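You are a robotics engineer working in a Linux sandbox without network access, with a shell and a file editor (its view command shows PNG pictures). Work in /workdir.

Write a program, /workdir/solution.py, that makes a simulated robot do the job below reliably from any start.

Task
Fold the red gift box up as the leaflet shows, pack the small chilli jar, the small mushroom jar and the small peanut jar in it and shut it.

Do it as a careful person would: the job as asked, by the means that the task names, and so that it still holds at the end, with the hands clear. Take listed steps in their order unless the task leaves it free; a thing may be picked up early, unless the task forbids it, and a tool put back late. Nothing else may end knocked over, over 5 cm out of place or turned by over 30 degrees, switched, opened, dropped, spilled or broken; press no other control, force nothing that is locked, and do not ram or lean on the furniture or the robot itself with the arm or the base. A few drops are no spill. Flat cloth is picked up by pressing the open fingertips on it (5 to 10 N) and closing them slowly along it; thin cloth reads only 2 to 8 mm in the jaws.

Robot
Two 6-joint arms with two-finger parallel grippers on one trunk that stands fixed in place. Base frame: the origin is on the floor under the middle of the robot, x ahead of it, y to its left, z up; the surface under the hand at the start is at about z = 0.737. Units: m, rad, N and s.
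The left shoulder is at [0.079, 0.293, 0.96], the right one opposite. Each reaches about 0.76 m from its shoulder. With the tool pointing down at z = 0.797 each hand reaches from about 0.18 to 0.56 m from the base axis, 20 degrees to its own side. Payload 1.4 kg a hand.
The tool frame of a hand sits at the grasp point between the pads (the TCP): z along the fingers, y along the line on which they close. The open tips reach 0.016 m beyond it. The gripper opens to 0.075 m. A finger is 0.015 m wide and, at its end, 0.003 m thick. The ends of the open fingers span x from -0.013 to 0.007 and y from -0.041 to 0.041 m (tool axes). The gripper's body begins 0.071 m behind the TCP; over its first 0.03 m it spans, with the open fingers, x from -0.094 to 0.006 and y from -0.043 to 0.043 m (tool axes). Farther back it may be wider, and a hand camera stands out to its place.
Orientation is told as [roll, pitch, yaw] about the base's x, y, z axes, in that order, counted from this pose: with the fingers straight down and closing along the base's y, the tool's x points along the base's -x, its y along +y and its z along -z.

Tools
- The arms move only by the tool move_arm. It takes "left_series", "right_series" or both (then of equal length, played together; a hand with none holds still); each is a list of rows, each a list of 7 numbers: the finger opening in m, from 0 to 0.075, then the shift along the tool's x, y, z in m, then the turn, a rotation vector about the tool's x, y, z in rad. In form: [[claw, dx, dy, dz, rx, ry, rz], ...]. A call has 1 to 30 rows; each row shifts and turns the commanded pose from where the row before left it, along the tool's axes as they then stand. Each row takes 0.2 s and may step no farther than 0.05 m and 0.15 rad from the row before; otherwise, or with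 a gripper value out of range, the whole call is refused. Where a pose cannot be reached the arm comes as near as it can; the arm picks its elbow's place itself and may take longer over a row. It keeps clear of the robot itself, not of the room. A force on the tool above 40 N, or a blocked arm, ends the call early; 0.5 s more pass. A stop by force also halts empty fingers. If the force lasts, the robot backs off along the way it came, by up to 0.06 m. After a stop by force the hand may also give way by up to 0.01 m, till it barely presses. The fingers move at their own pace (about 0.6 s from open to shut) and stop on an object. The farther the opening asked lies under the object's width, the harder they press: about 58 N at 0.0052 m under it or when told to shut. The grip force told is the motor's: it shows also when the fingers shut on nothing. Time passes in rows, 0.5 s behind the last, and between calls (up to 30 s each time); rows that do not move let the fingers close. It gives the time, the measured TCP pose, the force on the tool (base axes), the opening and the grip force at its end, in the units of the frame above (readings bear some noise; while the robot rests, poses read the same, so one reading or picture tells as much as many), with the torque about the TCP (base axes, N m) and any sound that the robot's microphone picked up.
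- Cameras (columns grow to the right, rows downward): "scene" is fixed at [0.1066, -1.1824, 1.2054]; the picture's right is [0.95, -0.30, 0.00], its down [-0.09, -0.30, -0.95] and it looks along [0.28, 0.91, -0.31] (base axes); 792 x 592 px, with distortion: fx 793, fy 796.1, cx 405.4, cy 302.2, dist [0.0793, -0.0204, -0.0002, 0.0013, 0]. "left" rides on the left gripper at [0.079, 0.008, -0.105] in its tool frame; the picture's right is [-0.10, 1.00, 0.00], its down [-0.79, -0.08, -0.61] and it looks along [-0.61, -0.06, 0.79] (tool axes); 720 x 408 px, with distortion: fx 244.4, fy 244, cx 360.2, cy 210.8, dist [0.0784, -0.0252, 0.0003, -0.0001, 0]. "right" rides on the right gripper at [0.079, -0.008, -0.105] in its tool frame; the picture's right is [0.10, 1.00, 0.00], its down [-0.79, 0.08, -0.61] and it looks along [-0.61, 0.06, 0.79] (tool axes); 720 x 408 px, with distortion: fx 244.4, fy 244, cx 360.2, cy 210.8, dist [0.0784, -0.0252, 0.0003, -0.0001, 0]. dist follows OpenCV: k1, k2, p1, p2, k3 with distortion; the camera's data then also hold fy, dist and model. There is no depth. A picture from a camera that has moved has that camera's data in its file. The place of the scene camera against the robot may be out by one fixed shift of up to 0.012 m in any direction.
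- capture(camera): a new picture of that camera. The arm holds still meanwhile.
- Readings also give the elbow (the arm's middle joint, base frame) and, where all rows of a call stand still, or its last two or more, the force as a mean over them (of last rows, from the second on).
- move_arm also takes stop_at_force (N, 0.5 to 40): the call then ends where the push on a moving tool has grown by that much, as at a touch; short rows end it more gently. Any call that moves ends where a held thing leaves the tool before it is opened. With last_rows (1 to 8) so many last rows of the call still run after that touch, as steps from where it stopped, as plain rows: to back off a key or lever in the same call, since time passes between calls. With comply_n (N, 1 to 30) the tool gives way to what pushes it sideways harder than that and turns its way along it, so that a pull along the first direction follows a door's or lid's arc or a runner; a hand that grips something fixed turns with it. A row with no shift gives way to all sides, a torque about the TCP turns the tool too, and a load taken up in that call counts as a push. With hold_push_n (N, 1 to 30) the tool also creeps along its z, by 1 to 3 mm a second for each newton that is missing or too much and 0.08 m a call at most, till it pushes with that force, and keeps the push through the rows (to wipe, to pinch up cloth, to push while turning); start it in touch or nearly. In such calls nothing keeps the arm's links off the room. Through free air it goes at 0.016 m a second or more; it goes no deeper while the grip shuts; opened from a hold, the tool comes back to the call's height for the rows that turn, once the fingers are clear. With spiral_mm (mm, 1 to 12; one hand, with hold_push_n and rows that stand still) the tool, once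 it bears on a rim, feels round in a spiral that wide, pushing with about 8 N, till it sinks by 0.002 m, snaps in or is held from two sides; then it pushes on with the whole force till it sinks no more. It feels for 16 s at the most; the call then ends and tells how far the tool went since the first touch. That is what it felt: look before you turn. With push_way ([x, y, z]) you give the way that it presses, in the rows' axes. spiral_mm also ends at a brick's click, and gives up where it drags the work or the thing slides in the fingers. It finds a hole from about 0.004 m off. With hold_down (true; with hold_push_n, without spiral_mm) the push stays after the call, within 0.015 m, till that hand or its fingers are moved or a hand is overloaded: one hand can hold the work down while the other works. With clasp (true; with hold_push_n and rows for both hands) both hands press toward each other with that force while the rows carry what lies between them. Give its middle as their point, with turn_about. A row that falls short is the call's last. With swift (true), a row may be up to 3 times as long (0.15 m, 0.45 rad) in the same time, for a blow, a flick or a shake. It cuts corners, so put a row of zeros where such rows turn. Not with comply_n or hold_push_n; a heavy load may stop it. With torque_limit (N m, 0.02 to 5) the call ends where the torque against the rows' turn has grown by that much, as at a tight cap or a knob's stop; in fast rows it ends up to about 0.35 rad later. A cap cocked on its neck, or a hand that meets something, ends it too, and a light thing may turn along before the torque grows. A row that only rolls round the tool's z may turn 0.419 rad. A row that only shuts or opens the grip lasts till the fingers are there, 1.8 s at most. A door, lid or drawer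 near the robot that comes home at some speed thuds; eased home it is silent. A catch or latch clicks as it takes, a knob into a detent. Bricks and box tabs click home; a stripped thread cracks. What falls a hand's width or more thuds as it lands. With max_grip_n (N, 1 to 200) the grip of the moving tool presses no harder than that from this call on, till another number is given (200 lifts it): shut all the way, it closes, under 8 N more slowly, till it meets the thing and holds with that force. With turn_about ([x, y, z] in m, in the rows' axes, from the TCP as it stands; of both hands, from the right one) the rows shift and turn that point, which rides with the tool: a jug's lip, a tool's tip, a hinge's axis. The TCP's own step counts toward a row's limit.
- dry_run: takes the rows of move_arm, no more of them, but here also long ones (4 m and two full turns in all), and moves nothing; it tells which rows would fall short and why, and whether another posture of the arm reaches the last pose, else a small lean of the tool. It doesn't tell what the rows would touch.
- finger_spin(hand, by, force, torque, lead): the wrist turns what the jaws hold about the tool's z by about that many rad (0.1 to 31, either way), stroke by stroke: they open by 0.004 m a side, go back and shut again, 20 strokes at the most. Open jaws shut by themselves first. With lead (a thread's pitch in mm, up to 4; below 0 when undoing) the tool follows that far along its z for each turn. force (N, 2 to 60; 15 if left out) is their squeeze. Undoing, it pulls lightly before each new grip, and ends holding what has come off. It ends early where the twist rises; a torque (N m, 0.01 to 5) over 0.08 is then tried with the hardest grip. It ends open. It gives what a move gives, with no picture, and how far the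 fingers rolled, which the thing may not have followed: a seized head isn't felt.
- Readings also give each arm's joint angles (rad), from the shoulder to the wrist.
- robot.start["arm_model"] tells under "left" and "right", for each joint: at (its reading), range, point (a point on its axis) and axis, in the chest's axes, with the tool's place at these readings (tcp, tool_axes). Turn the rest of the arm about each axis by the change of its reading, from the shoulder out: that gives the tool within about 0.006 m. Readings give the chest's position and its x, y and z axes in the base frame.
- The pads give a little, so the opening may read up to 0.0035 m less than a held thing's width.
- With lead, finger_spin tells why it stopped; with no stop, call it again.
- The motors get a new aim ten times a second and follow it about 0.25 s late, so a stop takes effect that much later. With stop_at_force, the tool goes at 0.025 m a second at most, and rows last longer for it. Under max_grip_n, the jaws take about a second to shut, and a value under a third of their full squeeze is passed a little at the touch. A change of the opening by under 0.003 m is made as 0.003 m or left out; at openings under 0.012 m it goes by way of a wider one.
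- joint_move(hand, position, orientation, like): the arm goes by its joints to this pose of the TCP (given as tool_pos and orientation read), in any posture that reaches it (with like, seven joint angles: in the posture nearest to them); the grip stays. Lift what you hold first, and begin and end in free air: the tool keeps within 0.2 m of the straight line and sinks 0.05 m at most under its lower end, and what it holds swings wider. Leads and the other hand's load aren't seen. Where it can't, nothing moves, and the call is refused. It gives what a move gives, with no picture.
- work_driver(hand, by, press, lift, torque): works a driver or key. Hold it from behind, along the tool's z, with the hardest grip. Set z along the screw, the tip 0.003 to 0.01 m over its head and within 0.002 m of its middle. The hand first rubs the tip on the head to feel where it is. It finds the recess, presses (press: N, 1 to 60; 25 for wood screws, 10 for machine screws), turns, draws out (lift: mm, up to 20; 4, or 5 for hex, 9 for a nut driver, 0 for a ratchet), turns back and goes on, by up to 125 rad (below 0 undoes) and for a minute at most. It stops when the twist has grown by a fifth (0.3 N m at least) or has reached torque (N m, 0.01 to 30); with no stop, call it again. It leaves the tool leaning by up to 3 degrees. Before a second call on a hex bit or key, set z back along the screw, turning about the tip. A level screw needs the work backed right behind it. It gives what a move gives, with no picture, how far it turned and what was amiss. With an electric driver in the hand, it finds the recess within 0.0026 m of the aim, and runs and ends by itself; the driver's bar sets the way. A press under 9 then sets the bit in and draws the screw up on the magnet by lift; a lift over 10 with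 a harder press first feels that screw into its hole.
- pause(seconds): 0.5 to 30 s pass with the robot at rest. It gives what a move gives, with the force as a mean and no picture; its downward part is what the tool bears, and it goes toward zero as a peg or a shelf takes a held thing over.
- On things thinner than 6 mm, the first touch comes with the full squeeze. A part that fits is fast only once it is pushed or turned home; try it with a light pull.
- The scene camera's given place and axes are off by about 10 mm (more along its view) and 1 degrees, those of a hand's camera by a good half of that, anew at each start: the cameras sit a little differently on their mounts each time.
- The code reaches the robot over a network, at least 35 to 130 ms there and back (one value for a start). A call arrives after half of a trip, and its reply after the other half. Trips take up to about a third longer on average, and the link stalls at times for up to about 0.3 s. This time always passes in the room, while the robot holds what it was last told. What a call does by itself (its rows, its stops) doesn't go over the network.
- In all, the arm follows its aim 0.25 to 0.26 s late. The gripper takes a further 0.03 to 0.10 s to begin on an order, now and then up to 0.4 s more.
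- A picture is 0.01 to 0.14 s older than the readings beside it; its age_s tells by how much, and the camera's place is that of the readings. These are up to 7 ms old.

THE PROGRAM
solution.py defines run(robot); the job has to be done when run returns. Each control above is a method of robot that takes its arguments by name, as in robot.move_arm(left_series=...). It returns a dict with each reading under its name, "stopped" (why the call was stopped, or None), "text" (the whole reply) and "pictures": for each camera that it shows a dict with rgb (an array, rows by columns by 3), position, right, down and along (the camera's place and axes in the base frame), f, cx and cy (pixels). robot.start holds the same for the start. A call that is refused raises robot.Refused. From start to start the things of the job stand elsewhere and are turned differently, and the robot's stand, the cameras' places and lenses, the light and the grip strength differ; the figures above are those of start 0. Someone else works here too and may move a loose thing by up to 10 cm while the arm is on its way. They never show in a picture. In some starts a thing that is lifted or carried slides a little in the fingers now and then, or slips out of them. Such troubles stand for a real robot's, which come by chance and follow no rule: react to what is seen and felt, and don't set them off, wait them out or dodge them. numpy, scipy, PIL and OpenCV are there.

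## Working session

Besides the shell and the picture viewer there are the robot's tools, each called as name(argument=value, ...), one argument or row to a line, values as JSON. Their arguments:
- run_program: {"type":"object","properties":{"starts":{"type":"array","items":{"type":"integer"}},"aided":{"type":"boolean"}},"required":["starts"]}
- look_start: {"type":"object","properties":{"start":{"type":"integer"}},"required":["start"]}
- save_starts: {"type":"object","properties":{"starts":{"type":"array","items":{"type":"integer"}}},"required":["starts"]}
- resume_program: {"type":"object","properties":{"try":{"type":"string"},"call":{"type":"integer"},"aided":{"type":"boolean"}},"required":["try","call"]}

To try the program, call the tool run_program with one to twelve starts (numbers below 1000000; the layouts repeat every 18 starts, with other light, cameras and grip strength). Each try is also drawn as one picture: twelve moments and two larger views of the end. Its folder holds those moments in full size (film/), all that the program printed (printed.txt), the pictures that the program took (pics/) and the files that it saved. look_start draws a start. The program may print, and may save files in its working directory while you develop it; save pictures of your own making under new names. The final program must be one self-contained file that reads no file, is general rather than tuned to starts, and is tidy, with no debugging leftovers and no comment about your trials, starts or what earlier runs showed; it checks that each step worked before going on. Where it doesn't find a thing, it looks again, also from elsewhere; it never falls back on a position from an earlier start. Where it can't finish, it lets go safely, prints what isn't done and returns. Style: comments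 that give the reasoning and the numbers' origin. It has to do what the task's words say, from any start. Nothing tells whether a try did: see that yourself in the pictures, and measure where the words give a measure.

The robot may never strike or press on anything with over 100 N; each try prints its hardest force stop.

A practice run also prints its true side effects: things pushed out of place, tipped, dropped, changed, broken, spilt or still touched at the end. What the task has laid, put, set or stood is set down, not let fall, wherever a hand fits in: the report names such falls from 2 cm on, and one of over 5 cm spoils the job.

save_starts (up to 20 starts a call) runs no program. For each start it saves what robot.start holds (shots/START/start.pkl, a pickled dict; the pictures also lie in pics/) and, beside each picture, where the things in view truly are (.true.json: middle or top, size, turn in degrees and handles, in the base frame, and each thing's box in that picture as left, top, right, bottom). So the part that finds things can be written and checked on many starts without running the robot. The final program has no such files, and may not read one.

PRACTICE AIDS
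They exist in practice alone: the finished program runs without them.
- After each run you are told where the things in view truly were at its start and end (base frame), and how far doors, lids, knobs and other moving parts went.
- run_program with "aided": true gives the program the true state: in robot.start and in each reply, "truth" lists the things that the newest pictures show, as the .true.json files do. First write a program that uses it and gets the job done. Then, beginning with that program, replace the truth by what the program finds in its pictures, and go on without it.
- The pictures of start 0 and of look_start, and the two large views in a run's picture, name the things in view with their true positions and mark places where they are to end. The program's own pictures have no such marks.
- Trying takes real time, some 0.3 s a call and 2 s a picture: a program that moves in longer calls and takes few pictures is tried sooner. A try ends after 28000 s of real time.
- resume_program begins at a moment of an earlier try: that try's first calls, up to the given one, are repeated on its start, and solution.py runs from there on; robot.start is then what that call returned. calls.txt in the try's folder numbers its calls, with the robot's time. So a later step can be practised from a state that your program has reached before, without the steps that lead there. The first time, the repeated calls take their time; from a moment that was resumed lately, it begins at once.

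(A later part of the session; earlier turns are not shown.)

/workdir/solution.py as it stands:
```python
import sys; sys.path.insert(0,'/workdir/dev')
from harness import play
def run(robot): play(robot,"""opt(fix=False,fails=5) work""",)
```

```bash
cd /workdir && wc -l src/*.py && cat go.sh
```

```text
   59 src/a_base.py
  324 src/b_arm.py
  161 src/c_box.py
  183 src/d_see.py
  226 src/d_track.py
  169 src/e_bench.py
  234 src/e_steps.py
  153 src/f_jars.py
  393 src/g_tray.py
 1902 total
#!/bin/bash
# go.sh "steps" [state]
cat > /workdir/solution.py <<F
import sys; sys.path.insert(0,'/workdir/dev')
from harness import play
def run(robot): play(robot,"""$1""",${2:+"'$2'"})
F
```

```bash
cd /workdir && cat src/g_tray.py
```

```text
from f_jars import *
# ------------------------------------------------------------------------------------------
# Folding the tray. A crease that was bent to a degrees springs back to 0.57 (a - 14), so each
# panel is bent well past where it is to stay.
# ------------------------------------------------------------------------------------------


# Where the box's middle is put. At LID_X the hand that bends the lid keeps clear of the leaflet on
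# one side and of the robot's stand on the other; at TRAY_X the hands get at all four walls.
LID_X, TRAY_X = 316, 385
EAR_IN = 78  # an ear that springs back farther than this blocks its side wall
HOLD = 24  # N on the blank; with the joints' friction, more would trip the robot's 40 N stop


def sprung_back(degrees):
    return 0.57 * (degrees - 14)


class Folder(Packer):
    def pry(self, arm, name, spot, angle):
        """Bends a panel up from the table far enough that it keeps a gap for a finger.

        No finger gets under flat card. But a pad that is pressed against the cut edge, toward the
        crease, takes it along by friction, as long as it moves slowly."""
        box, panel, mirror = self.box, PANELS[name], arm.side > 0
        length = vec(*spot, 0) @ panel.way - panel.crease
        expected = swapped({name: sprung_back(min(angle, 50))}, mirror)

        def at(degrees, out=0, up=0, push=0, down=0):
            way = panel.way * cos(degrees) + Z * sin(degrees)
            lift = (Z * cos(degrees) - panel.way * sin(degrees)) * panel.moment / length + 1.5 * Z
            return box.aim(foot + (length + out) * way + up * Z, hand(0, 9, -2.5), 60, finger(-1, 60),
                           lift * min(1, degrees / 12),
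                           -push * way - down * Z if push or down else None, mirror, {name: degrees})

        def gapes():
            return swapped(box.angles, mirror)[name] > 0.6 * sprung_back(min(angle, 50))

        for push in (5, 6, 7.5):
            if gapes():
                return
            foot = vec(*spot, 0) - length * panel.way
            self.fly({arm: at(0, 7, 35)})
            self.move({arm: at(0, 6, 5)})
            self.settle(arm)
            self.move({arm: at(0, 5.5, 0, down=3)})
            self.note('down')
            arm.trim = np.zeros(6)
            self.move({arm: at(0, -2, push=push, down=3)}, wait=1)
            self.note('push')
            foot += box.own(arm.where()) * (1, -arm.side, 1) - vec(*spot, 0)
            for part in (np.arange(0, 8, 1.0), np.arange(8, 20, 2.0), np.linspace(20, angle, 6)):
                self.move({arm: [at(degrees, push=push) for degrees in part]}, step=3.5)
                self.note('pry %d' % part[-1])
            self.move({arm: [at(angle / 2, push=push / 2), replace(at(angle / 2, 12), load=np.zeros(3)),
                             replace(at(angle / 2, 25, 40), load=np.zeros(3))]})
            self.rest(arm)
            self.track(expected, arm)
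        if not gapes():
            raise Failed('a panel does not come up from the table')

    def by_open_ear(self, end, wall, ear, back=0, grip=0):
        """The right hand's hold on an ear that still sticks out."""
        way, folds = 1 if end == 'back' else -1, {end + ' wall': wall, f'right {end} ear': ear}
        own, shift = self.box.folded(f'right {end} ear', folds)
        return self.box.aim(own @ vec(96 * way, -131, 1.5) + shift, own @ hand(0, 90, 0, way * (20 - back / 4)),
                            grip, TIP + back * Z, folds=folds)

    def lift_by_ear(self, end, stages):
        """The right hand pries up an ear, pinches it and swings its wall up by it through the
        `stages`, pairs of the wall's and the ear's angles. The table takes the reaction."""
        box, arm, way = self.box, self.right, 1 if end == 'back' else -1
        wall, ear, at = end + ' wall', f'right {end} ear', partial(self.by_open_ear, end)
        if box.angles[ear] < 15 and box.angles[wall] < 10:
            self.bear_on({self.left: box.aim((25 * way, 55, CARD), hand(0, -40, -90), 65)}, HOLD, 30)
            self.pry(arm, ear, (82 * way, -157.8), 60)
        now = box.angles[wall], max(box.angles[ear], 36)
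        clear = at(now[0], now[1] + 3, back=50, grip=30)
        self.fly({arm: clear.moved(30 * Z)})
        self.follow({arm: [clear, at(*now, back=34, grip=30), at(*now, back=1, grip=30)]})
        self.pinch(arm)
        if self.left.aim.press is not None:
            self.let_up(self.left)
        self.rest(self.left)
        for angles in stages:
            self.follow({arm: [at(max(angles[0], now[0]), angles[1])]})
            self.note('lift %d' % angles[0])
        self.settle(arm)
        self.note('lifted')
        return at

    def raise_back(self):
        """Lifts the back wall with the lid, and draws the blank to where it is bent further."""
        box, arm = self.box, self.right
        self.slide(self.flat_x, (20, -135), 20)
        at = self.lift_by_ear('back', ((10, 45), (34, 50), (55, 52), (76, 52)))
        arm.trim = np.zeros(6)
        self.move({arm: at(34, 34)}, 12)
        box.origin[:2] = LID_X, 0
        self.follow({arm: [at(34, 34)]}, 2, 8)
        self.move({arm: at(32, 32)})
        self.move({arm: at(32, 32, grip=30)}, wait=2)
        self.move({arm: at(32, 32, back=60, grip=30)})
        self.rest()
        self.track({'back wall': 32, 'right back ear': 26})

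    def by_wing(self, wall, back=0, grip=0, load=0.0):
        """The right hand's hold on the lid's wing, with the back wall at this angle. The wing is
        tilted, no more than it springs back from, to keep the wrist up."""
        folds = {'back wall': wall, 'lid': self.box.angles['lid'] + 4 * load,
                 'right lid wing': np.interp(wall, (35, 90, 125), (15, 0, -6)) + back / 10}
        own, shift = self.box.folded('right lid wing', folds)
        return self.box.aim(own @ vec(180, -114, 1.5) + shift, own @ hand(0, 90, 0, 14), grip,
                            TIP + back * Z, load * own[:, 2], folds=folds)

    def by_ear(self, wall, back=0, grip=0):
        """Its hold on the back ear, once that is folded in."""
        folds = {'back wall': wall}
        own, shift = self.box.folded('right back ear', folds)
        return self.box.aim(own @ vec(100, -130, 1.5) + shift, hand(wall - 38 + back / 3), grip,
                            TIP + back * Z, folds=folds)

    def flip_back(self):
        """Bends the back wall well over by the lid's wing. The left hand holds the blank by its
        side wall, since the lid sweeps over all the rest."""
        box, arm, at = self.box, self.right, self.by_wing
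        self.slide(LID_X, within=12)
        self.bear_on({self.left: box.aim((0, 200, CARD), hand(0, -35, -90), OPEN)}, HOLD, 30)
        now = box.angles['back wall']
        self.fly({arm: at(now, 65, 50).moved(30 * Z)})
        self.follow({arm: [at(now, 50, 50), at(now, 0, 50)]})
        self.pinch(arm)
        for wall in (65, 90, 110):  # beyond that the bent ear jams on the side wall
            self.follow({arm: [at(wall, load=1.7)]}, 2)
            self.note('back %d' % wall)
        self.settle(arm, within=3, most=2, tries=2)
        self.note('set')
        arm.trim = np.zeros(6)
        self.move({arm: [at(95, load=1), at(75, load=0.5), at(55)]}, 20)
        self.move({arm: at(55, 0, 40)}, wait=2)
        self.move({arm: at(55, 65, 40)})
        self.let_up(self.left, height=30)
        self.rest()
        self.track({'back wall': 49, 'lid': 2})

    def raise_front(self):
        """The right hand lifts the front wall by its ear; the left takes it over and bends it."""
        hold = self.by_open_ear('front', 0, 36).moved(vec(420, 0, 0) - self.box.origin * (1, 1, 0))
        self.slide(420 + np.clip(12 - self.right.leeway(self.right.solve(hold)[0]), 0, 20), within=12)
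        self.lift_by_ear('front', ((10, 45), (34, 48), (58, 48)))
        self.box.angles['right front ear'] = 48
        self.track({'front wall': 58}, self.left)
        self.flip_front()

    def flip_front(self):
        """Pinches the front wall, draws the box nearer by it and bends it to its stop."""
        box, arm = self.box, self.left

        def at(wall, back=0, grip=0):
            own, shift = box.folded('front wall', {'front wall': wall})
            return box.aim(own @ vec(-103, -88, 1.5) + shift, own @ hand(0, 90, 180, -36), grip,
                           TIP + back * Z, mirror=True, folds={'front wall': wall})
        now = max(box.angles['front wall'], 55)
        self.hop({arm: at(now, 70, 40)})
        self.follow({arm: [at(now, 35, 40), at(now, 0, 40)]})
        self.pinch(arm)
        if self.right.grip == 0:
            self.move({self.right: replace(self.right.aim, grip=30)}, wait=2)
            self.move({self.right: self.right.aim.backed(38, folds={})})
            self.note('alone')
            self.rest(self.right)
        box.origin[:2], box.yaw = (TRAY_X, 0), 0.0
        for wall in (80, 100, 120, 137):
            self.follow({arm: [at(wall)]})
            self.note('front %d' % wall)
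        self.settle(arm)
        self.note('set')
        arm.trim = np.zeros(6)
        self.follow({arm: [at(105), at(70)]})
        self.settle(arm)
        self.move({arm: at(70, 0, 30)}, wait=2)
        self.move({arm: [at(70, 70, 30), at(70, 70, 30).moved(30 * Z)]})
        self.rest()
        self.track({'front wall': 70, 'right front ear': 8})

    def fold_ears(self, arm):
        """Sweeps one side's ears round till they lie flat on their walls."""
        box, mirror = self.box, arm.side > 0
        self.slide(TRAY_X, within=25)
        hold = box.aim((0, 165, CARD), hand(0, -35, -90), OPEN, mirror=mirror)
        self.hop({self.other(arm): hold.backed(30)})
        self.bear_on({self.other(arm): hold}, HOLD, 30)

        def at(end, ear, gap=0, out=44):
            # The wall yields to the finger: inward at first, outward at last.
            give = 0 if gap > 5 else np.interp(ear, (90, 150), (8, -6))
            folds = {f'right {end} ear': ear, end + ' wall': box.angles[end + ' wall'] + give}
            poses = (((60, 60, 51, 48), (22, 22, 78, 95), (0, -33, -42, -45)) if end == 'back' else
                     ((51, 51, 51, 45), (90, 90, 90, 90), (0, 0, 0, 10)))
            axes = hand(0, *(np.interp(ear, (0, 90, 125, 175), values) for values in poses))
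            aim = against(box, f'right {end} ear', (87 if end == 'back' else -87, -99.8 - out), folds,
                          axes, gap=gap, load=0 if gap else 1.4, mirror=mirror)
            return aim.moved(max(6 - box.own(aim.at)[2], 0) * Z)
        for end in ('front', 'back'):
            now = box.angles[f'{arm.name} {end} ear']
            if now > EAR_IN:
                continue
            self.hop({arm: at(end, now, 22, 72)}, 100)
            self.move({arm: at(end, now, 22)})
            for ear in (30, 60, 90, 120, 150, 176):
                if ear > now:
                    self.follow({arm: [at(end, ear)]}, 3)
                    self.note('ear %d' % ear)
            arm.trim = np.zeros(6)
            self.move({arm: [at(end, 150, 1), at(end, 120, 1), at(end, 95, 3), at(end, 78, 15)]}, 20)
        self.move({arm: arm.aim.backed(60)})
        self.let_up(self.other(arm), height=40)
        self.rest()
        ears = {f'{arm.name} {end} ear': 89.0 for end in ('front', 'back')}
        self.track(ears)
        if all(box.angles[ear] > EAR_IN for ear in ears):
            box.lock(ears)

    def draw_back(self):
        """The right hand stands the back wall up by its ear, or by the lid's wing if a side wall
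        that has sprung open hangs over the ear."""
        box, arm = self.box, self.right
        at = self.by_ear if box.angles['right outer wall'] < 25 else self.by_wing
        now = box.angles['back wall']
        self.hop({arm: at(now, 45, 35)})
        self.follow({arm: [at(now, 20, 35), at(now, 0, 35)]})
        self.settle(arm)
        self.pinch(arm)
        self.follow({arm: [at((now + 87) / 2), at(87)]})
        for _ in range(3):
            self.settle(arm)
            self.note('drawn')
            self.track({'back wall': 87}, self.left)
            if abs(box.angles['back wall'] - 87) < 2:
                return
            self.move({arm: arm.aim.moved(at(87).at - at(np.clip(box.angles['back wall'], 75, 92)).at)}, 5)
        raise Failed('the back wall does not stand upright')

    def draw_front(self):
        """The left hand's body drags the front wall up by its ear; its fingers then clamp both
        ears of that side, which holds both walls and, pressed down, the box."""
        box, arm = self.box, self.left

        def at(wall, up=0, press=None):
            folds = {'front wall': wall, 'right front ear': 90}
            own, shift = box.folded('right front ear', folds)
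            return box.aim(own @ vec(-123.2, -120, 1.5) + shift + up * Z, hand(50), 30, PALM,
                           press=press, mirror=True, folds=folds)
        now = box.angles['front wall']
        self.hop({arm: at(now, 65)}, 150)
        self.follow({arm: [at(now, 30), at(now, 6), at(now, -1)]})
        self.move({arm: [at(now, press=-force * Z) for force in (2, 4, 10)]})
        self.note('drawn')
        self.follow({arm: [at(wall, press=-10 * Z) for wall in (80, 97)]}, 1.5)
        self.note('drawn')
        # The wall stops at 92 degrees, where it would jam the inner wall; 88 is right.
        stop = replace(self.slack(arm), press=-6 * Z)
        self.move({arm: stop})
        self.note('eased')
        self.follow({arm: [stop.moved(-back * box.axes[:, 0]) for back in (3.5, 7)]}, 2.5)
        self.settle(arm, most=2.5, tries=2)
        self.note('backed')
        self.pinch(arm)
        self.move({self.right: replace(self.right.aim, grip=35)}, wait=2)
        self.move({arm: replace(self.slack(arm), press=-18 * Z),
                   self.right: self.right.aim.backed(55, folds={})})
        self.rest(self.right)
        self.track({'front wall': 87, 'back wall': 87}, self.right)
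        if min(box.angles['front wall'], box.angles['back wall']) < 83:
            raise Failed('the walls slipped back')

    def raise_side(self, arm):
        box, mirror = self.box, arm.side > 0
        self.pry(arm, 'right wall top', (-38, -242.5), 68)

        def at(outer, top, out, lean, grip=0):
            folds = {'right outer wall': outer, 'right wall top': top, 'right inner wall': 8}
            return against(box, 'right inner wall', (5, -175.1 - out), folds,
                           about(X, lean) @ hand(outer * 0.4), grip, 1, 0, 1.3, mirror)
        low = box.aim((5, -250, 6), hand(0, 52), mirror=mirror)
        self.fly({arm: low.moved(50 * Z)})
        self.move({arm: low})
        for aim in (at(0, 0, 42, 52), at(15, 24, 44, 50), at(40, 25, 46, 42), at(65, 25, 46, 30, 50),
                    at(86, 27, 46, 22, 55)):
            self.follow({arm: [aim]}, 3)
            self.note('raise')

    def raise_side_again(self, arm):
        """Takes a side wall that has sprung open into the open hand and stands it up."""
        now = self.box.angles[arm.name + ' outer wall']

        def at(outer, gap=0):
            return against(self.box, 'right outer wall', (5, -152), {'right outer wall': outer},
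                           about(X, np.interp(outer, (45, 90), (52, 24))) @ hand(outer * 0.4), OPEN, -1,
                           gap, 0 if gap else 1.5, arm.side > 0)
        self.fly({arm: at(now, 12).backed(50)})
        self.follow({arm: [at(now, 12), at((now + 88) / 2), at(88)]}, 3)
        self.note('raise')

    def roll_side(self, arm, first):
        """One finger rolls the inner wall over the ears while the other backs the outer wall.
        Toward the end the hand leans inward, so that the inner finger rises as it closes and
        keeps the tabs from jamming on the floor."""
        box = self.box

        def at(top, inner, lean, load, out=50):
            folds = {'right outer wall': 90, 'right wall top': top, 'right inner wall': inner}
            own, shift = box.folded('right inner wall', folds)
            _, y, z = own @ vec(0, -175.1 - out, 0) + shift - (0, -104.8, 67)
            grip = min(y / cos(lean) if lean > 0 else y * cos(lean) + z * sin(lean), 58)
            return against(box, 'right inner wall', (5, -175.1 - out), folds, about(X, lean) @ hand(35),
                           max(grip, 55 * (inner < 15)), 1, 0, load, arm.side > 0)
        for aim in [at(60, 10, 20, 2, 48)] * first + [at(88, 12, 18, 2, 48), at(92, 35, 8, 1),
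                                                     at(94, 52, -6, 0), at(94, 64, -14, 0)]:
            self.follow({arm: [aim]}, 2)
            self.note('roll %.1f %.1f' % (aim.grip, arm.width))
        self.move({arm: [at(90, 73, -14, 1), at(85, 82, -14, 1), at(80, 90, -14, 1), at(76, 98, -13, 1),
                         at(74, 102, -11, 1), at(72, 106, -9, 0)]}, 4, wait=1)
        self.note('roll %.1f' % arm.width)

    def on_side(self, arm, push, grip=0):
        return self.box.aim((-35, -99.8, 65), hand(47), grip, PALM, press=-push * Z, mirror=arm.side > 0)

    def seat_side(self, arm):
        """A light grip brings the tabs over their slots, before the hand's body bears on the wall.
        A hard one would take up the push by its friction."""
        above = self.box.aim((-35, -99.8, 74), hand(43), 0, PALM, mirror=arm.side > 0)
        for squeeze, force in ((6, 20), (10, 22), (14, 24)):
            arm.trim = np.zeros(6)
            self.move({arm: above}, 4, wait=6, max_grip_n=squeeze)
            self.note('seat shut %.1f' % arm.width)
            self.press_home(arm, force)
            if 'click' in self.heard:
                self.move({arm: self.on_side(arm, 15)}, wait=2)
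                return
            self.move({arm: above.moved(2 * Z, grip=17)})
        self.unclamp(arm, OPEN)
        raise Failed(f'the tabs of the {arm.name} wall did not click home')

    def press_home(self, arm, force):
        """Presses on a side wall, at last with open fingers, so that the tabs get all of the push."""
        self.move({arm: [self.on_side(arm, push) for push in (12, 12, force)]}, wait=1)
        self.note('seat %.1f' % arm.width)
        self.move({arm: self.on_side(arm, force, 14)}, wait=3, max_grip_n=200)
        self.note('seat open')

    def fold_side(self, arm):
        """Folds one side wall while the other hand holds; then this hand holds and that one rests."""
        box, other = self.box, self.other(arm)
        first = bool(box.angles[arm.name + ' outer wall'] < 25)
        (self.raise_side if first else self.raise_side_again)(arm)
        self.heard = ''
        self.roll_side(arm, first)
        self.seat_side(arm)
        box.lock({f'{arm.name} {part}': 90.0 for part in ('outer wall', 'wall top', 'inner wall')})
        if f'{other.name} outer wall' in box.locked:
            self.press_home(other, 22)  # only now are the ears low enough for its last 1 mm
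        self.unclamp(other)
        self.track({}, other)

    def clamp_side(self, arm):
        """Takes hold of a side wall that is already folded."""
        hold = self.box.aim((-35, -99.8, 72), hand(47), 30, PALM, mirror=arm.side > 0)
        self.hop({arm: hold.moved(vec(-35, 0, 70))}, 150)
        self.follow({arm: [hold.moved(vec(-15, 0, 30)), hold]})
        self.move({arm: [self.on_side(arm, push) for push in (12, 12, 15)]}, wait=2)

    def unclamp(self, arm, grip=30):
        self.move({arm: self.slack(arm)})
        self.move({arm: replace(arm.aim, grip=grip)}, wait=2)
        self.move({arm: arm.aim.moved(vec(-35, 0, 70))})
        self.rest(arm)

    def right_side(self):
        if self.box.angles['right wall top'] < 10:
            self.slide(TRAY_X, within=14)
        self.draw_back()
        self.draw_front()
        self.fold_side(self.right)

    def left_side(self):
        if self.right.aim.press is None:
            self.clamp_side(self.right)
        self.fold_side(self.left)
        self.unclamp(self.left)
        self.box.lock({'front wall': 89.0, 'back wall': 89.0})
        self.track()
```

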